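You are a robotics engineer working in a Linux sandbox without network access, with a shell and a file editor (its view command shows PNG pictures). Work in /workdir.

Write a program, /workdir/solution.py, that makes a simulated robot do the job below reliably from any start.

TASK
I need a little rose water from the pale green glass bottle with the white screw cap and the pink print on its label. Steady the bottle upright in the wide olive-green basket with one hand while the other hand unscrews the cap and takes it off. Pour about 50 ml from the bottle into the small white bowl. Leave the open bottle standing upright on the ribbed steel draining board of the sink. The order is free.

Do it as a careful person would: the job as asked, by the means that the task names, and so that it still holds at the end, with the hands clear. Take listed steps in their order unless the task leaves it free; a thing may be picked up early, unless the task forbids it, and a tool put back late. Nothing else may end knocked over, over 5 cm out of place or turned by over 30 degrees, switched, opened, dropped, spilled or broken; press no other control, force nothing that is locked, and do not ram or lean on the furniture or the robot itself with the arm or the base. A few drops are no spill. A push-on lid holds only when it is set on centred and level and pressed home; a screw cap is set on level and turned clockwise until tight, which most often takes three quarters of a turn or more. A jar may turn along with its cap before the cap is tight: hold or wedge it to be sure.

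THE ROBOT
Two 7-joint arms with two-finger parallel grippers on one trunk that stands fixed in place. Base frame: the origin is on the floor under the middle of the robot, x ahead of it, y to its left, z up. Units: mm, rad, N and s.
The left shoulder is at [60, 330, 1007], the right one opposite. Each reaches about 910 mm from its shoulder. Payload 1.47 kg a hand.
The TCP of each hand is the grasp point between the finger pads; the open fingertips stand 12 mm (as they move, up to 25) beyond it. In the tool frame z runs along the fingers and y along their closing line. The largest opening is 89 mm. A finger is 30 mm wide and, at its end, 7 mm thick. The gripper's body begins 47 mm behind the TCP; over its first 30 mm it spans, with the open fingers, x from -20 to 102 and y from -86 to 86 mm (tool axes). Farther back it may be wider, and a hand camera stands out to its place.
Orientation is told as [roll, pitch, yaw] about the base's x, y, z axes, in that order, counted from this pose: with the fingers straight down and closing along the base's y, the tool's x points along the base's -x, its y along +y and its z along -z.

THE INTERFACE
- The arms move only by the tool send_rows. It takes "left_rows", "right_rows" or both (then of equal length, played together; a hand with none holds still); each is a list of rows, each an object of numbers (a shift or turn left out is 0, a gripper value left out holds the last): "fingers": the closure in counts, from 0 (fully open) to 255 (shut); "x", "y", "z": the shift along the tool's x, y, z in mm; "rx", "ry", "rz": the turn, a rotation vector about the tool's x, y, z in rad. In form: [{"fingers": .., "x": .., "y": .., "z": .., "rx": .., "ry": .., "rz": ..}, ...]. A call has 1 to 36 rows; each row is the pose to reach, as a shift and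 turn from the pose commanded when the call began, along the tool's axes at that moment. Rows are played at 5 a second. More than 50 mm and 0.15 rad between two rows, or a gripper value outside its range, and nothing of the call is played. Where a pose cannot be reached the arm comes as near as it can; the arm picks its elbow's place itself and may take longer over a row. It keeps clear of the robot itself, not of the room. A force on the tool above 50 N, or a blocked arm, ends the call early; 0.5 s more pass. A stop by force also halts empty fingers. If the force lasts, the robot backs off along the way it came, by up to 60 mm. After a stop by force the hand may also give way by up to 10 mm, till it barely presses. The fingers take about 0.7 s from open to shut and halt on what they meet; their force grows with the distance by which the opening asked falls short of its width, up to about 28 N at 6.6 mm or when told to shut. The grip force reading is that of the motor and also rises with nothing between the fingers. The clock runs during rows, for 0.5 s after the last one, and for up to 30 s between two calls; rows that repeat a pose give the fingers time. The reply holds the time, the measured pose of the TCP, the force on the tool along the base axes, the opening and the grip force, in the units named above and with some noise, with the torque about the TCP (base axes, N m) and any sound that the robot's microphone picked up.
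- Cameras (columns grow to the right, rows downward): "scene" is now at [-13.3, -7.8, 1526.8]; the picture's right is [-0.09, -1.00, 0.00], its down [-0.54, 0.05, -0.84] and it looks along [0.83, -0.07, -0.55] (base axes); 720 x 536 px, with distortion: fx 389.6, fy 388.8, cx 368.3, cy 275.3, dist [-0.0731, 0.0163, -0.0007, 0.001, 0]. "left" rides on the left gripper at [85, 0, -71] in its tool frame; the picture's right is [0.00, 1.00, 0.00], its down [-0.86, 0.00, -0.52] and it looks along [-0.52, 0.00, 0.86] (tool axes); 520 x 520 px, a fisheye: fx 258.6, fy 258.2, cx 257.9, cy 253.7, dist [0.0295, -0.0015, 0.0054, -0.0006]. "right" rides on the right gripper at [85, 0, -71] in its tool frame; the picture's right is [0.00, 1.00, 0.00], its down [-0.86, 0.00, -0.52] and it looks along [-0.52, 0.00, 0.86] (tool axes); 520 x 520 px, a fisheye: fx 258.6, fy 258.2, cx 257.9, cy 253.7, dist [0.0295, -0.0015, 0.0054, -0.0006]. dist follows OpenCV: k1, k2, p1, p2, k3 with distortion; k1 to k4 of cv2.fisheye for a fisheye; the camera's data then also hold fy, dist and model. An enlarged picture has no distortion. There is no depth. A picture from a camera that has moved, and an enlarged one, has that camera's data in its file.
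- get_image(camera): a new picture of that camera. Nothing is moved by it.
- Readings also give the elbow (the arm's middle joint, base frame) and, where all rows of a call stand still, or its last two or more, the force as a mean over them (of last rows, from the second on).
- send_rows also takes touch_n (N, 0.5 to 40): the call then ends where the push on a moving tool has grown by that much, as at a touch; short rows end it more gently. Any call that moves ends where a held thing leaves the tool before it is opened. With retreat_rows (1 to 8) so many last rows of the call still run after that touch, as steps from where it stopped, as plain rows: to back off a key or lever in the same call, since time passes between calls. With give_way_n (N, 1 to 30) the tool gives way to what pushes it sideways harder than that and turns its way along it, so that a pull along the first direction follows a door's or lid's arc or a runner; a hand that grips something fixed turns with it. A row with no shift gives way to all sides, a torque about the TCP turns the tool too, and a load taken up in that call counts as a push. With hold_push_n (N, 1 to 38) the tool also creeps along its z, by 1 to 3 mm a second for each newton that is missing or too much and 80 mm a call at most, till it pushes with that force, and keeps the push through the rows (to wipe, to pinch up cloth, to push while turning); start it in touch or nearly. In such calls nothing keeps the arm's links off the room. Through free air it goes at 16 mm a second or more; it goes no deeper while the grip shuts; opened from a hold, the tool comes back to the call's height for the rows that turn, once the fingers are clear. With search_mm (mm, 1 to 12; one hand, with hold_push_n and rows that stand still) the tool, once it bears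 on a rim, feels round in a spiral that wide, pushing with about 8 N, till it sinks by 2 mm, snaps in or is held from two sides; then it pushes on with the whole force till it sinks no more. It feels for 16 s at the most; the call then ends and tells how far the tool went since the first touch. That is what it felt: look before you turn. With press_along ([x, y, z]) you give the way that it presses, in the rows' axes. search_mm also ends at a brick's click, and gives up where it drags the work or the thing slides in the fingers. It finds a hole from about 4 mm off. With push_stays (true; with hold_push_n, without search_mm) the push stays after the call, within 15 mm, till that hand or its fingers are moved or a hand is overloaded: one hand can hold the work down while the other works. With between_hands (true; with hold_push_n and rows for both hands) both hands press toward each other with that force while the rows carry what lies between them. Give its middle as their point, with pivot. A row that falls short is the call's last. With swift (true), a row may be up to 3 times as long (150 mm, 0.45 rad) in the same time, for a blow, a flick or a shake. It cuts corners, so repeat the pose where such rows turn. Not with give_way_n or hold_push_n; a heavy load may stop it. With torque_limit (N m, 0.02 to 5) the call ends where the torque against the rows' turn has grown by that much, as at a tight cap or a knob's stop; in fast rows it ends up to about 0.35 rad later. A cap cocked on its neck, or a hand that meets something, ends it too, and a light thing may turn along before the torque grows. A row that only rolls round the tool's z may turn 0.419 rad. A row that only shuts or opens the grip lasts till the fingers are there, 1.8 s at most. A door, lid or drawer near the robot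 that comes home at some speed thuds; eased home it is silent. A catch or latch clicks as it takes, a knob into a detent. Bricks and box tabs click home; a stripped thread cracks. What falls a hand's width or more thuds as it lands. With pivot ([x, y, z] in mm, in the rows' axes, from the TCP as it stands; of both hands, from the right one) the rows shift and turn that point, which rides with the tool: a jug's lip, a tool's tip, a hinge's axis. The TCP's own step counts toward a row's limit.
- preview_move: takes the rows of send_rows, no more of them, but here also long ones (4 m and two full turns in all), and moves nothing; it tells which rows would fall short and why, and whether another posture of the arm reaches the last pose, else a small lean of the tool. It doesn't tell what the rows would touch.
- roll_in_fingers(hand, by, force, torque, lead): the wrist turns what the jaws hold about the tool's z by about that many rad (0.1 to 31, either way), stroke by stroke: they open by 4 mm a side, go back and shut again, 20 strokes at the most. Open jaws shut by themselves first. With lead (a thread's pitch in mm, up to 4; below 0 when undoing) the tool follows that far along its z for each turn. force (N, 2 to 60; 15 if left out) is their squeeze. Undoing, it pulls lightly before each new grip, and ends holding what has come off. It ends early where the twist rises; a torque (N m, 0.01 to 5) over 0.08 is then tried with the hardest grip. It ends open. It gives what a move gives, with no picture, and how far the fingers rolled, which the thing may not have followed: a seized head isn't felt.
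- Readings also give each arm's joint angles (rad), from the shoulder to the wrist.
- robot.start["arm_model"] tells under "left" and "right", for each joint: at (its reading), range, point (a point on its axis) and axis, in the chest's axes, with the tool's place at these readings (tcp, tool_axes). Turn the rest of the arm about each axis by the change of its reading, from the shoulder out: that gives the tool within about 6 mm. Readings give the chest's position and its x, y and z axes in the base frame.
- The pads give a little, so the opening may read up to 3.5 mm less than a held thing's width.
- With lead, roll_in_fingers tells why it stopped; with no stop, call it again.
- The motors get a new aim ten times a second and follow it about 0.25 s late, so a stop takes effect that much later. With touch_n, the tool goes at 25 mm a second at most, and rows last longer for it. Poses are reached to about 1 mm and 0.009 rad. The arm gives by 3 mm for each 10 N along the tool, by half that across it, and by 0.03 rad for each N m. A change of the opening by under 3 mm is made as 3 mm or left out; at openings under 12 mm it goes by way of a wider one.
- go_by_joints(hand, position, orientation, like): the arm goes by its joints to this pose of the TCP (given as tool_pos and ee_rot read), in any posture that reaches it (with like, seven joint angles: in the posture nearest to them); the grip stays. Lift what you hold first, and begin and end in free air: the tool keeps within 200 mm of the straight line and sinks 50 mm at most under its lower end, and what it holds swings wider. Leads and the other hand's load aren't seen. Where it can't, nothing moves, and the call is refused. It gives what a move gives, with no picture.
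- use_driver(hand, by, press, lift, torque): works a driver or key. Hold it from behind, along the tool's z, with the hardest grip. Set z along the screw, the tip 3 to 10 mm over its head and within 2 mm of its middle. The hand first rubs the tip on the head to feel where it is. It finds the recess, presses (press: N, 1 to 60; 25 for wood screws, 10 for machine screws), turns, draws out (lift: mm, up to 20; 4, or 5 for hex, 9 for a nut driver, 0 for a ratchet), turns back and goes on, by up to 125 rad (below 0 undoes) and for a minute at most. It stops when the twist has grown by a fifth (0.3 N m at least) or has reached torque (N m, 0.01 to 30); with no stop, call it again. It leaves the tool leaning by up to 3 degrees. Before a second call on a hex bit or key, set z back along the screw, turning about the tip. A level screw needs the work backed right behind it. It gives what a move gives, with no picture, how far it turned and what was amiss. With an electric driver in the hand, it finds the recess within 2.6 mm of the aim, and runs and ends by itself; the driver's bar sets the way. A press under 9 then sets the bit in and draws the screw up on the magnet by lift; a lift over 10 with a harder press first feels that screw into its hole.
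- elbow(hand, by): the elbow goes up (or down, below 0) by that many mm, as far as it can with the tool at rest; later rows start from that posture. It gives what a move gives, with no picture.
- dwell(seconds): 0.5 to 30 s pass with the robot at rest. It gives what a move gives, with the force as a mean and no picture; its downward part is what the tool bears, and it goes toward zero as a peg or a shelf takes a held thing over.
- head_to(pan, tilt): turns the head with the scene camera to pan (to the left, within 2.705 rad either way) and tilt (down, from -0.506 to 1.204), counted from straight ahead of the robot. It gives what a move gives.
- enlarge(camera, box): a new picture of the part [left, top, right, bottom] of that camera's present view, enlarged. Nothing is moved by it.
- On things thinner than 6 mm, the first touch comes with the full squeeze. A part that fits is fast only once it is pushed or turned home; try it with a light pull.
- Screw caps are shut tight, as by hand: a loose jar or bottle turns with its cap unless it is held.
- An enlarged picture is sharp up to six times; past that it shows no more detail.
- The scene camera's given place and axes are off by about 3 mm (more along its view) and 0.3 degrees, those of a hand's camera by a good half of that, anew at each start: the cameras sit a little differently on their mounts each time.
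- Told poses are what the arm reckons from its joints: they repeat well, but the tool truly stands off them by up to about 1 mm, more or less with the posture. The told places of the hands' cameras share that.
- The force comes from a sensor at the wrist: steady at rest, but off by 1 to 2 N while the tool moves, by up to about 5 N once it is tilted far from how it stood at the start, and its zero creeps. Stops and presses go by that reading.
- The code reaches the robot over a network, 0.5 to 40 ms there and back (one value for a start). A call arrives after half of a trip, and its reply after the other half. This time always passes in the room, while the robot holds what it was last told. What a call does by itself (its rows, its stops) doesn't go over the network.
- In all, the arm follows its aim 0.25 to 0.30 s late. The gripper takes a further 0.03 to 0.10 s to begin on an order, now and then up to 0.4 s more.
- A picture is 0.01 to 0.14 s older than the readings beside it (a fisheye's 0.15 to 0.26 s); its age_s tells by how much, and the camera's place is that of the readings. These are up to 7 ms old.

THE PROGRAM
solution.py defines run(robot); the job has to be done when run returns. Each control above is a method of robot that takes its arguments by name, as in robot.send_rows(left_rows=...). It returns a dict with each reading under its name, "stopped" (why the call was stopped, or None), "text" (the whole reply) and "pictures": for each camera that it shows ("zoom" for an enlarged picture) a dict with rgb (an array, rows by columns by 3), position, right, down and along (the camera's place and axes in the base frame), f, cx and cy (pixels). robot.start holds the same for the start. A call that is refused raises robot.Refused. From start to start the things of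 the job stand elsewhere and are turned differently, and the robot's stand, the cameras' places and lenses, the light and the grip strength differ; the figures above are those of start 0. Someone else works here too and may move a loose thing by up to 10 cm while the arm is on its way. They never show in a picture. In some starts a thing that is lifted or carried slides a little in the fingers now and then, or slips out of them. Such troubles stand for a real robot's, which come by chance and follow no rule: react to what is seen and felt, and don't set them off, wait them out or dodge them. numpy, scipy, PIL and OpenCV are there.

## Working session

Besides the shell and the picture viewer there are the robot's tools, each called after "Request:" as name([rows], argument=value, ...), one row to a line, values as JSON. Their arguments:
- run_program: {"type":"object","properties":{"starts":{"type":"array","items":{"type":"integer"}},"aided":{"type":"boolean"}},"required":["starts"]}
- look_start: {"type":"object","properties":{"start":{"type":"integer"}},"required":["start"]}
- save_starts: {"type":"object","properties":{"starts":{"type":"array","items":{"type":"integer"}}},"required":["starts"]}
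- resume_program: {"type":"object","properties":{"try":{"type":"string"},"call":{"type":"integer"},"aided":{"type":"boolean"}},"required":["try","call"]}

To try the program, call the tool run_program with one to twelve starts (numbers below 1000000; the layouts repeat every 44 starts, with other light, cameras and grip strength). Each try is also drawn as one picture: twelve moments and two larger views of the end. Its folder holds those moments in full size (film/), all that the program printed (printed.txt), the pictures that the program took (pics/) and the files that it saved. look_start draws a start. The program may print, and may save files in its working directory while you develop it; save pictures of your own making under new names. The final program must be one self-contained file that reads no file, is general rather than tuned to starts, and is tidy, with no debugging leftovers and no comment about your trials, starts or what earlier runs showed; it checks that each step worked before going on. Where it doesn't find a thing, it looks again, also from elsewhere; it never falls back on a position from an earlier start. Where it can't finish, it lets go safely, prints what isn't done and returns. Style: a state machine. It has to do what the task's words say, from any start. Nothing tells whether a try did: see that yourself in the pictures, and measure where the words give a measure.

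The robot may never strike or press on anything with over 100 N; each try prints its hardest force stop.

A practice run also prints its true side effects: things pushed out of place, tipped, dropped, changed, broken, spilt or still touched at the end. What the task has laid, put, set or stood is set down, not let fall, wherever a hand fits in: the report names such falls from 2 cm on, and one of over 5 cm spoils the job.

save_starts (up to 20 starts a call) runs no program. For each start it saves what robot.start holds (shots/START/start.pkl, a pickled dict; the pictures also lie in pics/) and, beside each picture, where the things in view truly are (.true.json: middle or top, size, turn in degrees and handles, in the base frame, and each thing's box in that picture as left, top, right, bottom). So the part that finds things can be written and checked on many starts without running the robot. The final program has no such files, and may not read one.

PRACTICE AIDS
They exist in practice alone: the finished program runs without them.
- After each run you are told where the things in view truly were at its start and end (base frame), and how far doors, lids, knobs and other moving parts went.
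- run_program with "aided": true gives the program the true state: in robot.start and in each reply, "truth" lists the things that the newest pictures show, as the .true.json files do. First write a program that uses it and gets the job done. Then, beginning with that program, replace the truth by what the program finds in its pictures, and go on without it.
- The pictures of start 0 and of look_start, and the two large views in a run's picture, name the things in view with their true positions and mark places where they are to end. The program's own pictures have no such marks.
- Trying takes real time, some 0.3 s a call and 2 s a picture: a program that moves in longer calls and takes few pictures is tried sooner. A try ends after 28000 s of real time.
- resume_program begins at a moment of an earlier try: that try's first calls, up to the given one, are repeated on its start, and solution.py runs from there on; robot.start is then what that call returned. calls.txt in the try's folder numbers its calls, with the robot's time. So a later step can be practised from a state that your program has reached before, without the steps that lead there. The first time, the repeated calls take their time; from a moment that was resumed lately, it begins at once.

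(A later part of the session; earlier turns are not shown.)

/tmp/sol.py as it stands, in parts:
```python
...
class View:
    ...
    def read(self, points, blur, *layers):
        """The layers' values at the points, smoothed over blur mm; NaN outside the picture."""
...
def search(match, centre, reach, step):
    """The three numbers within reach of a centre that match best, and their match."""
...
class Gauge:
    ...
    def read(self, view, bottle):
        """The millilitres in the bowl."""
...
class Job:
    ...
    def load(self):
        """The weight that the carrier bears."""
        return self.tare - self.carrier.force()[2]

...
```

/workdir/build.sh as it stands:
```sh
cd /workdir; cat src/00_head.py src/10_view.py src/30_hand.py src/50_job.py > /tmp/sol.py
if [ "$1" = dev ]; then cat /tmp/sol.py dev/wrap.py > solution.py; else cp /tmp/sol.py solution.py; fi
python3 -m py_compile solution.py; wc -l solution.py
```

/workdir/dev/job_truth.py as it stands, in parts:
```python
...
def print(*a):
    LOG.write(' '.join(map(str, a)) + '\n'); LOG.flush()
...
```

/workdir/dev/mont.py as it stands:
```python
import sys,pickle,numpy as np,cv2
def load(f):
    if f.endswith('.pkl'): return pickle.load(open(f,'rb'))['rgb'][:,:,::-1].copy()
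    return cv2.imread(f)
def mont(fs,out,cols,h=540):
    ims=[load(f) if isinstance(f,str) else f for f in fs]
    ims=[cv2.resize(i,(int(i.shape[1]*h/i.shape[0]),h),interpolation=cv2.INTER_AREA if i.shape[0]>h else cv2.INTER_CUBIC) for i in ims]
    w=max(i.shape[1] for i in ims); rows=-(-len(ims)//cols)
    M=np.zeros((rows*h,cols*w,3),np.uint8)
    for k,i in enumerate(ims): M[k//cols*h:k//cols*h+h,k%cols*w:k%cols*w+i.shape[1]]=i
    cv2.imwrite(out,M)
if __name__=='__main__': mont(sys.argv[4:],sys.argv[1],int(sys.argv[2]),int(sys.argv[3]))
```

View /tmp/m.png

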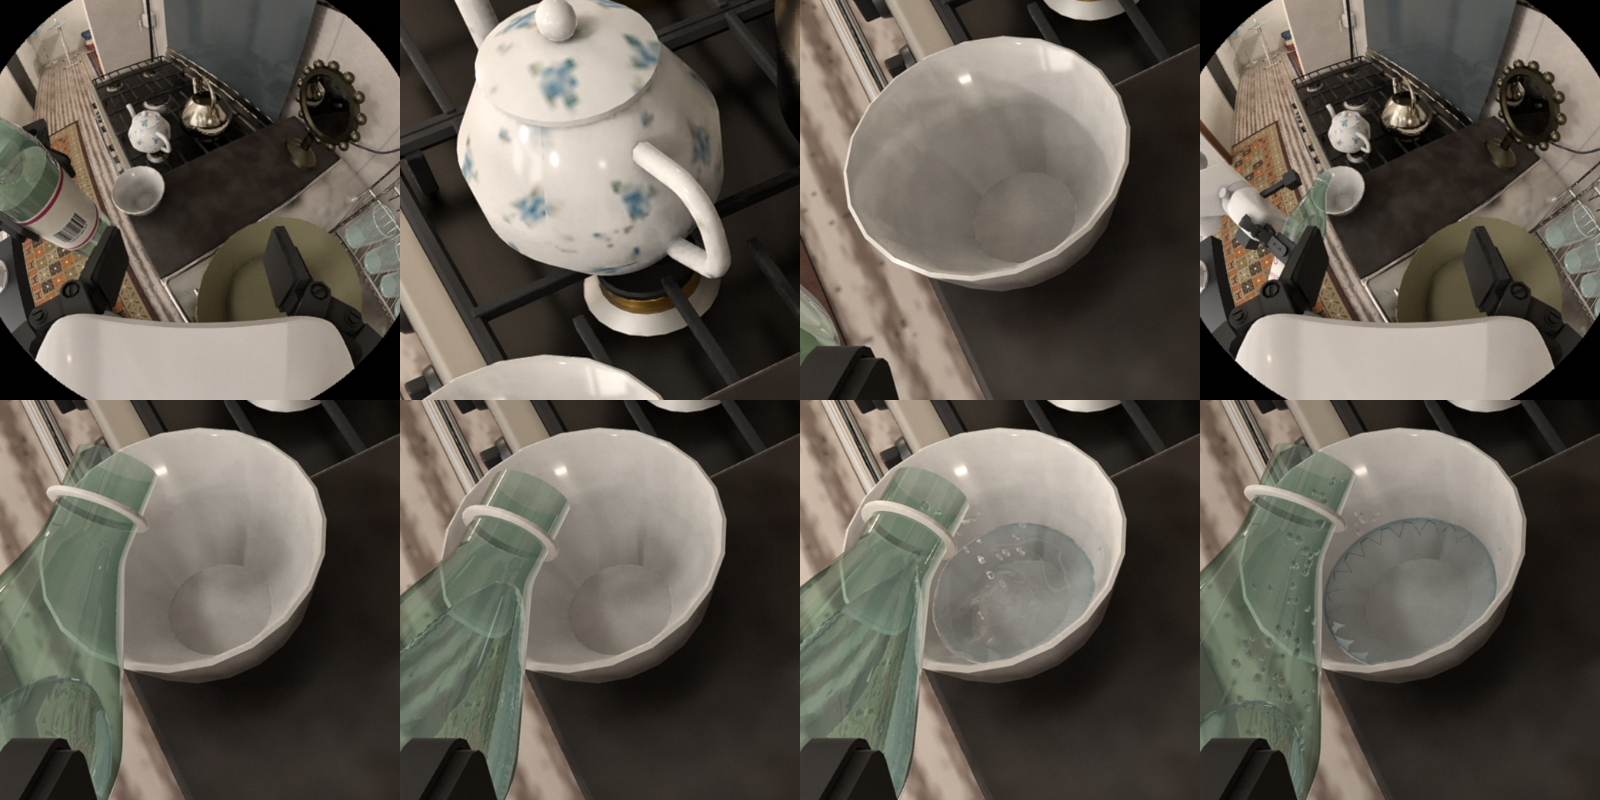

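```bash
cd /workdir && sh build.sh && cmp solution.py /tmp/sol.py && cp solution.py /tmp/final_v2.py && md5sum solution.py && awk 'length>120' solution.py; python3 - <<'E'
import glob,collections,random
c=collections.Counter(int(d.split('start')[1])%44 for d in glob.glob('/workdir/runs/02[0-46]_*'))
order=sorted(range(44),key=lambda r:(c[r],r)); print([(r,c[r]) for r in order])
random.seed(5); print([r+44*random.randint(20,20000) for r in order])
E
```

```text
942 solution.py
169a29a09ccfc8b26488b6d38e64ab6a  solution.py
[(0, 1), (2, 1), (3, 1), (4, 1), (5, 1), (6, 1), (7, 1), (9, 1), (12, 1), (20, 1), (21, 1), (22, 1), (24, 1), (26, 1), (27, 1), (28, 1), (29, 1), (30, 1), (31, 1), (32, 1), (33, 1), (34, 1), (35, 1), (36, 1), (38, 1), (39, 1), (40, 1), (41, 1), (42, 1), (43, 1), (1, 2), (10, 2), (11, 2), (13, 2), (14, 2), (15, 2), (16, 2), (17, 2), (18, 2), (19, 2), (23, 2), (8, 3), (25, 4), (37, 4)]
[369160, 517794, 765075, 42684, 672193, 359926, 75643, 227005, 164088, 536908, 677181, 356378, 549848, 784854, 147911, 828372, 360389, 19786, 313355, 589368, 403865, 263418, 562399, 230992, 104626, 200987, 642264, 183565, 191574, 3475, 8537, 302862, 311531, 239989, 240914, 417971, 453084, 287645, 778334, 296139, 262791, 284732, 553413, 431677]
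```

Request:
run_program(starts=[369160,517794,765075,42684,672193,359926,75643,227005,164088,536908,677181,356378])

```text
start 369160: the program ran to its end; ended at 189 s after 173 calls; force stops 0; side effects: none; picture: runs/027_start369160/film.png
truly, at the start (base frame, mm): bottle of rose water middle [760.0, -60.0, 1018.0], turned -90.0 degrees; white bowl middle [727.0, 260.0, 920.0], turned 134.0 degrees; draining board top [740.0, -200.0, 890.0], turned -90.0 degrees
truly, at the end (base frame, mm): bottle of rose water middle [714.0, -305.0, 1014.0], turned -109.0 degrees; white bowl middle [727.0, 260.0, 920.0], turned 134.0 degrees; draining board top [740.0, -200.0, 890.0], turned -90.0 degrees; lid middle [796.0, -375.0, 898.0], turned 142.0 degrees; herb basket middle [760.0, -60.0, 929.0], turned -90.0 degrees; washer start key middle [600.0, -240.0, 755.0], slid to -0.0 (shut 0.0, open 3.0); programme dial middle [596.0, -10.0, 765.0], turned to 0.0 degrees (shut 0.0, open 120.0); washer power key middle [600.0, -140.0, 755.0], slid to -0.0 (shut 0.0, open 3.0); detergent drawer middle [667.0, 194.0, 763.0], slid to 0.0 (shut 0.0, open 160.0)
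truly, parts that move: detergent drawer slides from 0 (shut) to 160 (open) mm: 0 at the start, 0 to 0 on the way, 0 at the end; minute timer turns from 0 (shut) to 300 (open) degrees: 0 at the start, 0 to 0 on the way, 0 at the end; back right burner knob turns from 0 (shut) to 160 (open) degrees: 0 at the start, 0 to 0 on the way, 0 at the end; washer start key slides from 0 (shut) to 3 (open) mm: -0 at the start, -0 to -0 on the way, -0 at the end; programme dial turns from 0 (shut) to 120 (open) degrees: 0 at the start, 0 to 0 on the way, 0 at the end; washer power key slides from 0 (shut) to 3 (open) mm: -0 at the start, -0 to -0 on the way, -0 at the end; sink tap lever turns from 0 (shut) to 35 (open) degrees: -0 at the start, -0 to -0 on the way, -0 at the end
The cap is off.
The bowl holds about 45 ml.
The bottle stands on the draining board.

start 517794: the program ran to its end; ended at 180 s after 154 calls; force stops 0; side effects: none; picture: runs/027_start517794/film.png
truly, at the start (base frame, mm): bottle of rose water middle [760.0, -60.0, 1018.0], turned -90.0 degrees; white bowl middle [798.0, 231.0, 920.0], turned 129.0 degrees; draining board top [740.0, -200.0, 890.0], turned -90.0 degrees
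truly, at the end (base frame, mm): bottle of rose water middle [727.0, -306.0, 1014.0], turned -109.0 degrees; white bowl middle [798.0, 231.0, 920.0], turned 129.0 degrees; draining board top [740.0, -200.0, 890.0], turned -90.0 degrees; lid middle [809.0, -376.0, 898.0], turned 142.0 degrees; herb basket middle [760.0, -60.0, 929.0], turned -90.0 degrees; washer start key middle [600.0, -240.0, 755.0], slid to -0.0 (shut 0.0, open 3.0); programme dial middle [596.0, -10.0, 765.0], turned to 0.0 degrees (shut 0.0, open 120.0); washer power key middle [600.0, -140.0, 755.0], slid to -0.0 (shut 0.0, open 3.0); detergent drawer middle [667.0, 194.0, 763.0], slid to 0.0 (shut 0.0, open 160.0); tumbler middle [1001.0, -307.0, 963.0], turned -26.0 degrees
truly, parts that move: detergent drawer slides from 0 (shut) to 160 (open) mm: 0 at the start, 0 to 0 on the way, 0 at the end; minute timer turns from 0 (shut) to 300 (open) degrees: 0 at the start, 0 to 0 on the way, 0 at the end; back right burner knob turns from 0 (shut) to 160 (open) degrees: 0 at the start, 0 to 0 on the way, 0 at the end; washer power key slides from 0 (shut) to 3 (open) mm: -0 at the start, -0 to -0 on the way, -0 at the end; programme dial turns from 0 (shut) to 120 (open) degrees: 0 at the start, 0 to 0 on the way, 0 at the end; sink tap lever turns from 0 (shut) to 35 (open) degrees: -0 at the start, -0 to -0 on the way, -0 at the end; washer start key slides from 0 (shut) to 3 (open) mm: -0 at the start, -0 to -0 on the way, -0 at the end
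The cap is off.
The bowl holds about 44 ml.
The bottle stands on the draining board.

start 765075: the program ran to its end; ended at 183 s after 158 calls; force stops 0; side effects: none; picture: runs/027_start765075/film.png
truly, at the start (base frame, mm): bottle of rose water middle [710.0, -60.0, 1018.0], turned -90.0 degrees; white bowl middle [852.0, 247.0, 920.0], turned -99.0 degrees; draining board top [690.0, -200.0, 890.0], turned -90.0 degrees; lid middle [710.0, -60.0, 1137.0], turned -90.0 degrees
truly, at the end (base frame, mm): bottle of rose water middle [673.0, -311.0, 1014.0], turned -102.0 degrees; white bowl middle [852.0, 247.0, 920.0], turned -99.0 degrees; draining board top [690.0, -200.0, 890.0], turned -90.0 degrees; lid middle [756.0, -383.0, 898.0], turned 141.0 degrees; herb basket middle [710.0, -60.0, 929.0], turned -90.0 degrees; programme dial middle [546.0, -10.0, 765.0], turned to 0.0 degrees (shut 0.0, open 120.0); washer power key middle [550.0, -140.0, 755.0], slid to -0.0 (shut 0.0, open 3.0); detergent drawer middle [617.0, 194.0, 763.0], slid to 0.0 (shut 0.0, open 160.0)
truly, parts that move: detergent drawer slides from 0 (shut) to 160 (open) mm: 0 at the start, 0 to 0 on the way, 0 at the end; minute timer turns from 0 (shut) to 300 (open) degrees: 0 at the start, 0 to 0 on the way, 0 at the end; back right burner knob turns from 0 (shut) to 160 (open) degrees: 0 at the start, 0 to 0 on the way, 0 at the end; programme dial turns from 0 (shut) to 120 (open) degrees: 0 at the start, 0 to 0 on the way, 0 at the end; washer power key slides from 0 (shut) to 3 (open) mm: -0 at the start, -0 to -0 on the way, -0 at the end; sink tap lever turns from 0 (shut) to 35 (open) degrees: -0 at the start, -0 to -0 on the way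, -0 at the end
The cap is off.
The bowl holds about 47 ml.
The bottle stands on the draining board.

start 42684: the program ran to its end; ended at 191 s after 178 calls; force stops 0; side effects: none; picture: runs/027_start42684/film.png
truly, at the start (base frame, mm): bottle of rose water middle [810.0, -60.0, 1018.0], turned -90.0 degrees; white bowl middle [949.0, 206.0, 920.0], turned 104.0 degrees; draining board top [790.0, -200.0, 890.0], turned -90.0 degrees
truly, at the end (base frame, mm): bottle of rose water middle [782.0, -301.0, 1014.0], turned -100.0 degrees; white bowl middle [949.0, 206.0, 920.0], turned 104.0 degrees; draining board top [790.0, -200.0, 890.0], turned -90.0 degrees; lid middle [859.0, -372.0, 898.0], turned 140.0 degrees; herb basket middle [810.0, -60.0, 929.0], turned -90.0 degrees; washer start key middle [650.0, -240.0, 755.0], slid to -0.0 (shut 0.0, open 3.0); programme dial middle [646.0, -10.0, 765.0], turned to 0.0 degrees (shut 0.0, open 120.0); washer power key middle [650.0, -140.0, 755.0], slid to -0.0 (shut 0.0, open 3.0); tumbler middle [1051.0, -307.0, 963.0], turned -26.0 degrees; detergent drawer middle [717.0, 194.0, 763.0], slid to 0.0 (shut 0.0, open 160.0)
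truly, parts that move: detergent drawer slides from 0 (shut) to 160 (open) mm: 0 at the start, 0 to 0 on the way, 0 at the end; minute timer turns from 0 (shut) to 300 (open) degrees: 0 at the start, 0 to 0 on the way, 0 at the end; back right burner knob turns from 0 (shut) to 160 (open) degrees: 0 at the start, 0 to 0 on the way, 0 at the end; washer start key slides from 0 (shut) to 3 (open) mm: -0 at the start, -0 to -0 on the way, -0 at the end; programme dial turns from 0 (shut) to 120 (open) degrees: 0 at the start, 0 to 0 on the way, 0 at the end; washer power key slides from 0 (shut) to 3 (open) mm: -0 at the start, -0 to -0 on the way, -0 at the end
The cap is off.
The bowl holds about 55 ml.
The bottle stands on the draining board.

start 672193: the program ran to its end; ended at 187 s after 170 calls; force stops 0; side effects: none; picture: runs/027_start672193/film.png
truly, at the start (base frame, mm): bottle of rose water middle [710.0, -60.0, 1018.0], turned -90.0 degrees; white bowl middle [645.0, 272.0, 920.0], turned 91.0 degrees; draining board top [690.0, -200.0, 890.0], turned -90.0 degrees; lid middle [710.0, -60.0, 1137.0], turned -90.0 degrees
truly, at the end (base frame, mm): bottle of rose water middle [678.0, -309.0, 1014.0], turned -110.0 degrees; white bowl middle [645.0, 272.0, 920.0], turned 91.0 degrees; draining board top [690.0, -200.0, 890.0], turned -90.0 degrees; lid middle [761.0, -380.0, 898.0], turned 143.0 degrees; herb basket middle [710.0, -60.0, 929.0], turned -90.0 degrees; washer start key middle [550.0, -240.0, 755.0], slid to -0.0 (shut 0.0, open 3.0); programme dial middle [546.0, -10.0, 765.0], turned to 0.0 degrees (shut 0.0, open 120.0); washer power key middle [550.0, -140.0, 755.0], slid to -0.0 (shut 0.0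, open 3.0); detergent drawer middle [617.0, 194.0, 763.0], slid to 0.0 (shut 0.0, open 160.0); tumbler middle [951.0, -307.0, 963.0], turned -26.0 degrees
truly, parts that move: detergent drawer slides from 0 (shut) to 160 (open) mm: 0 at the start, 0 to 0 on the way, 0 at the end; minute timer turns from 0 (shut) to 300 (open) degrees: 0 at the start, 0 to 0 on the way, 0 at the end; back right burner knob turns from 0 (shut) to 160 (open) degrees: 0 at the start, 0 to 0 on the way, 0 at the end; washer start key slides from 0 (shut) to 3 (open) mm: -0 at the start, -0 to -0 on the way, -0 at the end; washer power key slides from 0 (shut) to 3 (open) mm: -0 at the start, -0 to -0 on the way, -0 at the end; programme dial turns from 0 (shut) to 120 (open) degrees: 0 at the start, 0 to 0 on the way, 0 at the end
The cap is off.
The bowl holds about 48 ml.
The bottle stands on the draining board.

start 359926: the program ran to its end; ended at 188 s after 168 calls; force stops 0; side effects: none; picture: runs/027_start359926/film.png
truly, at the start (base frame, mm): bottle of rose water middle [710.0, -10.0, 1018.0], turned -90.0 degrees; white bowl middle [879.0, 236.0, 920.0], turned -15.0 degrees; draining board top [690.0, -150.0, 890.0], turned -90.0 degrees; lid middle [710.0, -10.0, 1137.0], turned -90.0 degrees
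truly, at the end (base frame, mm): bottle of rose water middle [695.0, -266.0, 1014.0], turned -114.0 degrees; white bowl middle [879.0, 236.0, 920.0], turned -15.0 degrees; draining board top [690.0, -150.0, 890.0], turned -90.0 degrees; lid middle [780.0, -336.0, 898.0], turned 139.0 degrees; herb basket middle [710.0, -10.0, 929.0], turned -90.0 degrees; washer start key middle [550.0, -190.0, 755.0], slid to -0.0 (shut 0.0, open 3.0); programme dial middle [546.0, 40.0, 765.0], turned to 0.0 degrees (shut 0.0, open 120.0); tumbler middle [951.0, -257.0, 963.0], turned -26.0 degrees; washer power key middle [550.0, -90.0, 755.0], slid to -0.0 (shut 0.0, open 3.0); tumbler middle [950.0, -178.0, 963.0], turned -132.0 degrees; detergent drawer middle [617.0, 244.0, 763.0], slid to 0.0 (shut 0.0, open 160.0)
truly, parts that move: detergent drawer slides from 0 (shut) to 160 (open) mm: 0 at the start, 0 to 0 on the way, 0 at the end; minute timer turns from 0 (shut) to 300 (open) degrees: 0 at the start, 0 to 0 on the way, 0 at the end; washer start key slides from 0 (shut) to 3 (open) mm: -0 at the start, -0 to -0 on the way, -0 at the end; programme dial turns from 0 (shut) to 120 (open) degrees: 0 at the start, 0 to 0 on the way, 0 at the end; washer power key slides from 0 (shut) to 3 (open) mm: -0 at the start, -0 to -0 on the way, -0 at the end
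The cap is off.
The bowl holds about 48 ml.
The bottle stands on the draining board.

start 75643: the program ran to its end; ended at 182 s after 157 calls; force stops 0; side effects: none; picture: runs/027_start75643/film.png
truly, at the start (base frame, mm): bottle of rose water middle [760.0, -60.0, 1018.0], turned -90.0 degrees; white bowl middle [876.0, 196.0, 920.0], turned 140.0 degrees; draining board top [740.0, -200.0, 890.0], turned -90.0 degrees; lid middle [760.0, -60.0, 1137.0], turned -90.0 degrees
truly, at the end (base frame, mm): bottle of rose water middle [731.0, -305.0, 1014.0], turned -109.0 degrees; white bowl middle [876.0, 196.0, 920.0], turned 140.0 degrees; draining board top [740.0, -200.0, 890.0], turned -90.0 degrees; lid middle [812.0, -374.0, 898.0], turned 143.0 degrees; herb basket middle [760.0, -60.0, 929.0], turned -90.0 degrees; programme dial middle [596.0, -10.0, 765.0], turned to 0.0 degrees (shut 0.0, open 120.0); washer power key middle [600.0, -140.0, 755.0], slid to -0.0 (shut 0.0, open 3.0); detergent drawer middle [667.0, 194.0, 763.0], slid to 0.0 (shut 0.0, open 160.0); tumbler middle [1001.0, -307.0, 963.0], turned -26.0 degrees
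truly, parts that move: detergent drawer slides from 0 (shut) to 160 (open) mm: 0 at the start, 0 to 0 on the way, 0 at the end; minute timer turns from 0 (shut) to 300 (open) degrees: 0 at the start, 0 to 0 on the way, 0 at the end; back right burner knob turns from 0 (shut) to 160 (open) degrees: 0 at the start, 0 to 0 on the way, 0 at the end; washer start key slides from 0 (shut) to 3 (open) mm: -0 at the start, -0 to -0 on the way, -0 at the end; programme dial turns from 0 (shut) to 120 (open) degrees: 0 at the start, 0 to 0 on the way, 0 at the end; washer power key slides from 0 (shut) to 3 (open) mm: -0 at the start, -0 to -0 on the way, -0 at the end; sink tap lever turns from 0 (shut) to 35 (open) degrees: -0 at the start, -0 to -0 on the way, -0 at the end
The cap is off.
The bowl holds about 48 ml.
The bottle stands on the draining board.

start 227005: the program ran to its end; ended at 206 s after 187 calls; force stops 0; side effects: none; picture: runs/027_start227005/film.png
truly, at the start (base frame, mm): bottle of rose water middle [810.0, -110.0, 1018.0], turned -90.0 degrees; white bowl middle [699.0, 150.0, 920.0], turned 16.0 degrees; draining board top [790.0, -250.0, 890.0], turned -90.0 degrees
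truly, at the end (base frame, mm): bottle of rose water middle [771.0, -349.0, 1014.0], turned -96.0 degrees; white bowl middle [699.0, 150.0, 920.0], turned 16.0 degrees; draining board top [790.0, -250.0, 890.0], turned -90.0 degrees; lid middle [859.0, -425.0, 898.0], turned 144.0 degrees; herb basket middle [810.0, -110.0, 929.0], turned -90.0 degrees; programme dial middle [646.0, -60.0, 765.0], turned to 0.0 degrees (shut 0.0, open 120.0); washer start key middle [650.0, -290.0, 755.0], slid to -0.0 (shut 0.0, open 3.0); detergent drawer middle [717.0, 144.0, 763.0], slid to 0.0 (shut 0.0, open 160.0)
truly, parts that move: back right burner knob turns from 0 (shut) to 160 (open) degrees: 0 at the start, 0 to 0 on the way, 0 at the end; washer start key slides from 0 (shut) to 3 (open) mm: -0 at the start, -0 to -0 on the way, -0 at the end; washer power key slides from 0 (shut) to 3 (open) mm: -0 at the start, -0 to -0 on the way, -0 at the end; programme dial turns from 0 (shut) to 120 (open) degrees: 0 at the start, 0 to 0 on the way, 0 at the end; detergent drawer slides from 0 (shut) to 160 (open) mm: 0 at the start, 0 to 0 on the way, 0 at the end; minute timer turns from 0 (shut) to 300 (open) degrees: 0 at the start, 0 to 0 on the way, 0 at the end
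The cap is off.
The bowl holds about 58 ml.
The bottle stands on the draining board.

start 164088: the program ran to its end; ended at 193 s after 173 calls; force stops 0; side effects: none; picture: runs/027_start164088/film.png
truly, at the start (base frame, mm): bottle of rose water middle [760.0, -60.0, 1018.0], turned -90.0 degrees; white bowl middle [848.0, 186.0, 920.0], turned 83.0 degrees; draining board top [740.0, -200.0, 890.0], turned -90.0 degrees
truly, at the end (base frame, mm): bottle of rose water middle [715.0, -306.0, 1014.0], turned -102.0 degrees; white bowl middle [848.0, 186.0, 920.0], turned 83.0 degrees; draining board top [740.0, -200.0, 890.0], turned -90.0 degrees; lid middle [797.0, -376.0, 898.0], turned 141.0 degrees; herb basket middle [760.0, -60.0, 929.0], turned -90.0 degrees; washer start key middle [600.0, -240.0, 755.0], slid to -0.0 (shut 0.0, open 3.0); programme dial middle [596.0, -10.0, 765.0], turned to 0.0 degrees (shut 0.0, open 120.0); washer power key middle [600.0, -140.0, 755.0], slid to -0.0 (shut 0.0, open 3.0); detergent drawer middle [667.0, 194.0, 763.0], slid to 0.0 (shut 0.0, open 160.0)
truly, parts that move: detergent drawer slides from 0 (shut) to 160 (open) mm: 0 at the start, 0 to 0 on the way, 0 at the end; minute timer turns from 0 (shut) to 300 (open) degrees: 0 at the start, 0 to 0 on the way, 0 at the end; back right burner knob turns from 0 (shut) to 160 (open) degrees: 0 at the start, 0 to 0 on the way, 0 at the end; washer start key slides from 0 (shut) to 3 (open) mm: -0 at the start, -0 to -0 on the way, -0 at the end; washer power key slides from 0 (shut) to 3 (open) mm: -0 at the start, -0 to -0 on the way, -0 at the end; programme dial turns from 0 (shut) to 120 (open) degrees: 0 at the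 start, 0 to 0 on the way, 0 at the end
The cap is off.
The bowl holds about 47 ml.
The bottle stands on the draining board.

start 536908: the program ran to its end; ended at 203 s after 180 calls; force stops 0; side effects: none; picture: runs/027_start536908/film.png
truly, at the start (base frame, mm): bottle of rose water middle [760.0, -110.0, 1018.0], turned -90.0 degrees; white bowl middle [866.0, 138.0, 920.0], turned 50.0 degrees; draining board top [740.0, -250.0, 890.0], turned -90.0 degrees
truly, at the end (base frame, mm): bottle of rose water middle [711.0, -348.0, 1014.0], turned -97.0 degrees; white bowl middle [866.0, 138.0, 920.0], turned 50.0 degrees; draining board top [740.0, -250.0, 890.0], turned -90.0 degrees; lid middle [797.0, -417.0, 898.0], turned 145.0 degrees; herb basket middle [760.0, -110.0, 929.0], turned -90.0 degrees; washer start key middle [600.0, -290.0, 755.0], slid to -0.0 (shut 0.0, open 3.0); washer power key middle [600.0, -190.0, 755.0], slid to -0.0 (shut 0.0, open 3.0); programme dial middle [596.0, -60.0, 765.0], turned to 0.0 degrees (shut 0.0, open 120.0); detergent drawer middle [667.0, 144.0, 763.0], slid to 0.0 (shut 0.0, open 160.0)
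truly, parts that move: back right burner knob turns from 0 (shut) to 160 (open) degrees: 0 at the start, 0 to 0 on the way, 0 at the end; front right burner knob turns from 0 (shut) to 160 (open) degrees: 0 at the start, 0 to 0 on the way, 0 at the end; minute timer turns from 0 (shut) to 300 (open) degrees: 0 at the start, 0 to 0 on the way, 0 at the end; washer start key slides from 0 (shut) to 3 (open) mm: -0 at the start, -0 to -0 on the way, -0 at the end; washer power key slides from 0 (shut) to 3 (open) mm: -0 at the start, -0 to -0 on the way, -0 at the end; programme dial turns from 0 (shut) to 120 (open) degrees: 0 at the start, 0 to 0 on the way, 0 at the end; detergent drawer slides from 0 (shut) to 160 (open) mm: 0 at the start, 0 to 0 on the way, 0 at the end
The cap is off.
The bowl holds about 51 ml.
The bottle stands on the draining board.

start 677181: the program ran to its end; ended at 184 s after 168 calls; force stops 0; side effects: none; picture: runs/027_start677181/film.png
truly, at the start (base frame, mm): bottle of rose water middle [760.0, -60.0, 1018.0], turned -90.0 degrees; white bowl middle [683.0, 204.0, 920.0], turned -155.0 degrees; draining board top [740.0, -200.0, 890.0], turned -90.0 degrees; lid middle [760.0, -60.0, 1137.0], turned -90.0 degrees
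truly, at the end (base frame, mm): bottle of rose water middle [737.0, -305.0, 1014.0], turned -111.0 degrees; white bowl middle [683.0, 204.0, 920.0], turned -155.0 degrees; draining board top [740.0, -200.0, 890.0], turned -90.0 degrees; lid middle [819.0, -374.0, 898.0], turned 143.0 degrees; herb basket middle [760.0, -60.0, 929.0], turned -90.0 degrees; programme dial middle [596.0, -10.0, 765.0], turned to 0.0 degrees (shut 0.0, open 120.0); washer power key middle [600.0, -140.0, 755.0], slid to -0.0 (shut 0.0, open 3.0); tumbler middle [1001.0, -307.0, 963.0], turned -26.0 degrees; detergent drawer middle [667.0, 194.0, 763.0], slid to 0.0 (shut 0.0, open 160.0); tumbler middle [1000.0, -228.0, 963.0], turned -132.0 degrees
truly, parts that move: detergent drawer slides from 0 (shut) to 160 (open) mm: 0 at the start, 0 to 0 on the way, 0 at the end; minute timer turns from 0 (shut) to 300 (open) degrees: 0 at the start, 0 to 0 on the way, 0 at the end; back right burner knob turns from 0 (shut) to 160 (open) degrees: 0 at the start, 0 to 0 on the way, 0 at the end; programme dial turns from 0 (shut) to 120 (open) degrees: 0 at the start, 0 to 0 on the way, 0 at the end; washer power key slides from 0 (shut) to 3 (open) mm: -0 at the start, -0 to -0 on the way, -0 at the end; sink tap lever turns from 0 (shut) to 35 (open) degrees: -0 at the start, -0 to -0 on the way, -0 at the end; washer start key slides from 0 (shut) to 3 (open) mm: -0 at the start, -0 to -0 on the way, -0 at the end
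The cap is off.
The bowl holds about 47 ml.
The bottle stands on the draining board.

start 356378: the program ran to its end; ended at 182 s after 166 calls; force stops 0; side effects: none; picture: runs/027_start356378/film.png
truly, at the start (base frame, mm): bottle of rose water middle [710.0, -60.0, 1018.0], turned -90.0 degrees; white bowl middle [647.0, 183.0, 920.0], turned 58.0 degrees; draining board top [690.0, -200.0, 890.0], turned -90.0 degrees; lid middle [710.0, -60.0, 1137.0], turned -90.0 degrees
truly, at the end (base frame, mm): bottle of rose water middle [693.0, -306.0, 1014.0], turned -110.0 degrees; white bowl middle [647.0, 183.0, 920.0], turned 58.0 degrees; draining board top [690.0, -200.0, 890.0], turned -90.0 degrees; lid middle [778.0, -377.0, 898.0], turned 142.0 degrees; herb basket middle [710.0, -60.0, 929.0], turned -90.0 degrees; washer start key middle [550.0, -240.0, 755.0], slid to -0.0 (shut 0.0, open 3.0); programme dial middle [546.0, -10.0, 765.0], turned to 0.0 degrees (shut 0.0, open 120.0); washer power key middle [550.0, -140.0, 755.0], slid to -0.0 (shut 0.0, open 3.0); tumbler middle [951.0, -307.0, 963.0], turned -26.0 degrees; detergent drawer middle [617.0, 194.0, 763.0], slid to 0.0 (shut 0.0, open 160.0); tumbler middle [950.0, -228.0, 963.0], turned -132.0 degrees
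truly, parts that move: detergent drawer slides from 0 (shut) to 160 (open) mm: 0 at the start, 0 to 0 on the way, 0 at the end; minute timer turns from 0 (shut) to 300 (open) degrees: 0 at the start, 0 to 0 on the way, 0 at the end; back right burner knob turns from 0 (shut) to 160 (open) degrees: 0 at the start, 0 to 0 on the way, 0 at the end; washer start key slides from 0 (shut) to 3 (open) mm: -0 at the start, -0 to -0 on the way, -0 at the end; washer power key slides from 0 (shut) to 3 (open) mm: -0 at the start, -0 to -0 on the way, -0 at the end; programme dial turns from 0 (shut) to 120 (open) degrees: 0 at the start, 0 to 0 on the way, 0 at the end; sink tap lever turns from 0 (shut) to 35 (open) degrees: -0 at the start, -0 to -0 on the way, -0 at the end
The cap is off.
The bowl holds about 48 ml.
The bottle stands on the draining board.
```

```bash
cd /workdir && cat > dev/chk.py <<'E'
import sys,glob,json,cv2,numpy as np,re
tiles=[]
for d in sys.argv[1:]:
    calls=[l.split() for l in open(d+'/calls.txt') if l[0].isdigit()]
    Z=sorted(glob.glob(d+'/pics/*_zoom.png')); P=[np.array(json.load(open(z[:-3]+'json'))['position']) for z in Z]
    # longest run of zooms from one place = the pour
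    best=(0,0); i=0
    while i<len(Z):
        j=i
        while j+1<len(Z) and np.linalg.norm(P[j+1]-P[i])<3: j+=1
        if j-i>best[1]-best[0]: best=(i,j)
        i=j+1
    a=cv2.resize(cv2.imread(Z[best[1]]),(250,250)); b=cv2.resize(cv2.imread(Z[-1]),(250,250))
    t=np.hstack([a,b]); ml=re.search(r'about (\d+) ml',open(d+'/printed.txt').read())[1]
    cv2.putText(t,d.split('start')[1]+' '+ml+'ml',(5,20),0,.6,(0,255,255),2); tiles.append(t)
while len(tiles)%3: tiles.append(tiles[0]*0)
cv2.imwrite('/tmp/m.png',np.vstack([np.hstack(tiles[i:i+3]) for i in range(0,len(tiles),3)]))
E
python3 dev/chk.py runs/027_*; head -3 runs/027_start227005/calls.txt; for s in 227005 536908 164088 517794; do echo $s; awk '$1+0>0{printf "%s ", substr($4,1,1)}' runs/027_start$s/calls.txt | tr -d ' '; echo; done
```

```text
1 4.2 s go_by_joints
2 7.8 s go_by_joints
3 8.9 s head_to
227005
gghgegegegsgesgesgsssgesssssssssssssssssssssssssssgegessgesggesgegesgeesesesesesesesesesesesesesesesesesesesesesesesesesesesesdessgegesgesssgesssgesgesgssssssgesgesgssssgegegesgesssgessge
536908
gghgegegegsgesgesgsssgesssssssssssssssssssssssssssgegessgesggesggesgeesesesesesesesesesesesesesesesesesesesesesesesesesdessgegesgesssgesssgesgesgssssssgesgesgssssgegegesgesssgessge
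164088
gghgegegegsgesgesgsssgessssssssssssssssssssssssssssgegessgesggesgegesgeesesesesesesesesesesesesesesesesesesesesesesesesesesesdessgegesgesssgesssgesgesgssssgegegesgesssgessge
517794
gghgegegegsgesgesgsssgesssssssssssssssssssssssssssgegessgesggesgegesgeesesesesesesesesesesesesesesesesesesdessgegesgesssgesssgesgesgssssgegegesgesssgessge
```

View /tmp/m.png

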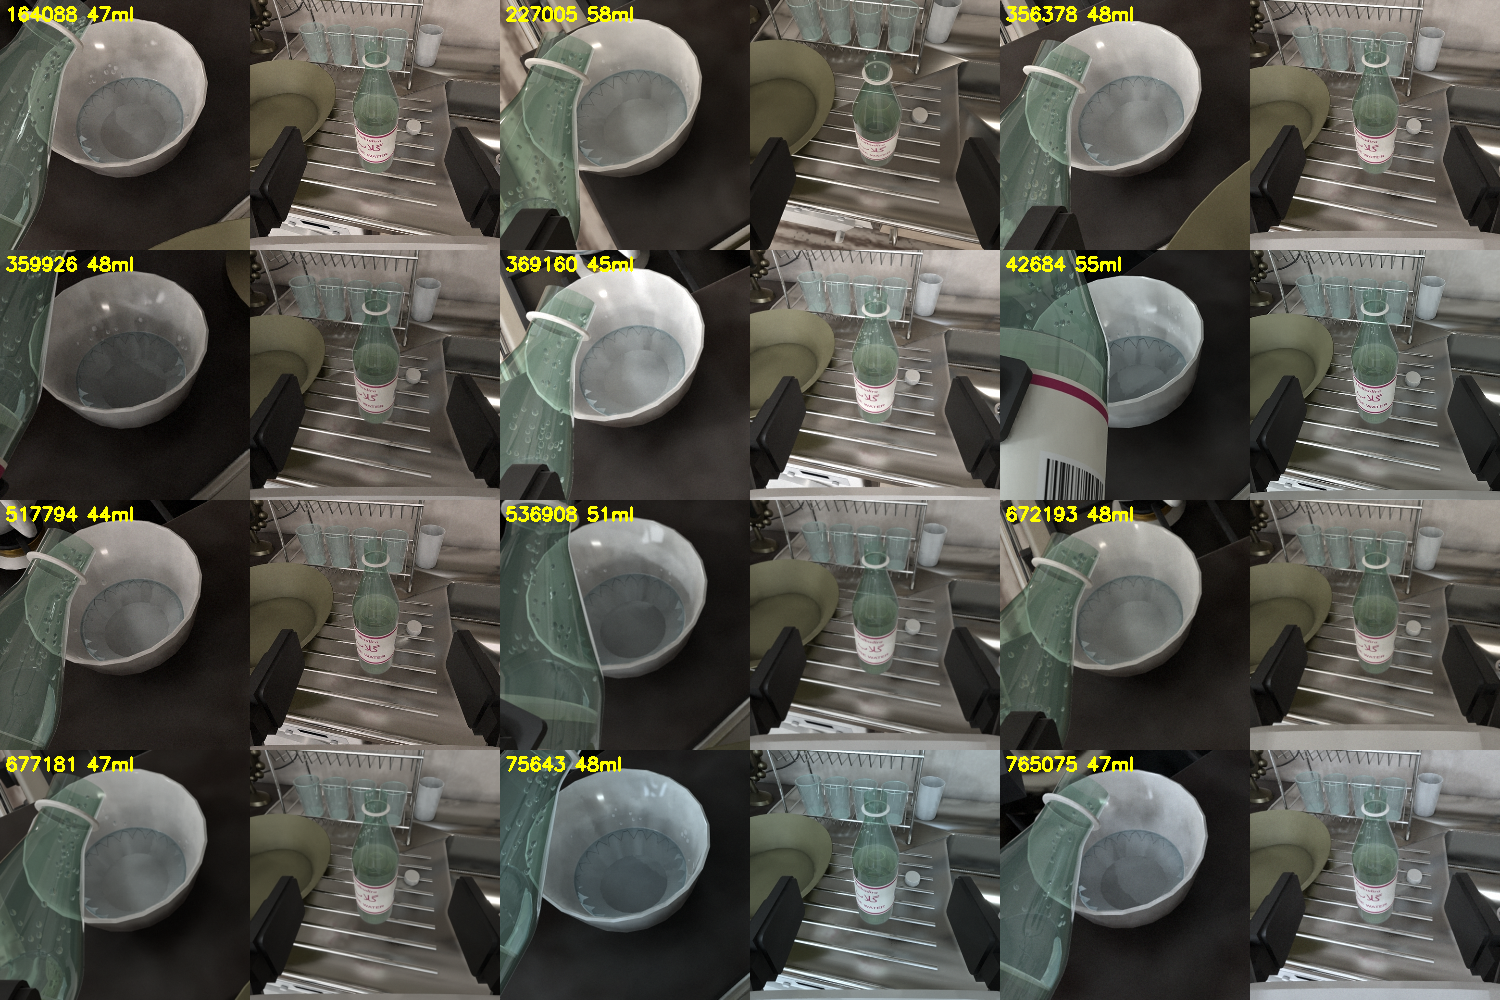

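```bash
cd /workdir && for s in 227005 536908; do ls runs/027_start$s/pics/*.png | tail -24 | xargs -n1 basename | tr '\n' ' '; echo; tail -42 runs/027_start$s/calls.txt | head -22 | awk '{printf "%s %s; ", $2, substr($4,1,4)}'; echo; done; python3 dev/mont.py /tmp/m.png 7 230 $(ls runs/027_start227005/pics/*_right.png | tail -11 | head -7) $(ls runs/027_start536908/pics/*_right.png | tail -11 | head -7)
```

```text
163_right.png 164_zoom.png 169_right.png 170_zoom.png 172_right.png 173_zoom.png 175_right.png 183_right.png 184_zoom.png 187_right.png 188_zoom.png 190_right.png 196_left.png 197_zoom.png 198_left.png 199_zoom.png 200_left.png 201_zoom.png 203_left.png 204_zoom.png 209_left.png 210_zoom.png 213_right.png 214_zoom.png 
157.4 get_; 157.5 enla; 159.2 send; 159.6 get_; 159.6 enla; 161.2 send; 161.5 get_; 165.9 send; 167.0 send; 167.9 send; 169.9 send; 171.1 send; 173.6 send; 173.9 get_; 174.0 enla; 175.8 send; 176.1 get_; 176.1 enla; 177.7 send; 178.0 get_; 182.4 send; 184.2 send; 
156_right.png 157_zoom.png 161_right.png 162_zoom.png 165_right.png 166_zoom.png 168_right.png 176_right.png 177_zoom.png 179_right.png 181_zoom.png 183_right.png 189_left.png 190_zoom.png 191_left.png 192_zoom.png 193_left.png 194_zoom.png 196_left.png 197_zoom.png 202_left.png 203_zoom.png 206_right.png 207_zoom.png 
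154.3 get_; 154.4 enla; 156.1 send; 156.5 get_; 156.5 enla; 158.1 send; 158.4 get_; 162.8 send; 164.5 send; 165.2 send; 167.0 send; 168.2 send; 170.7 send; 171.1 get_; 171.1 enla; 172.9 send; 173.2 get_; 173.3 enla; 174.9 send; 175.2 get_; 179.8 send; 181.2 send; 
```

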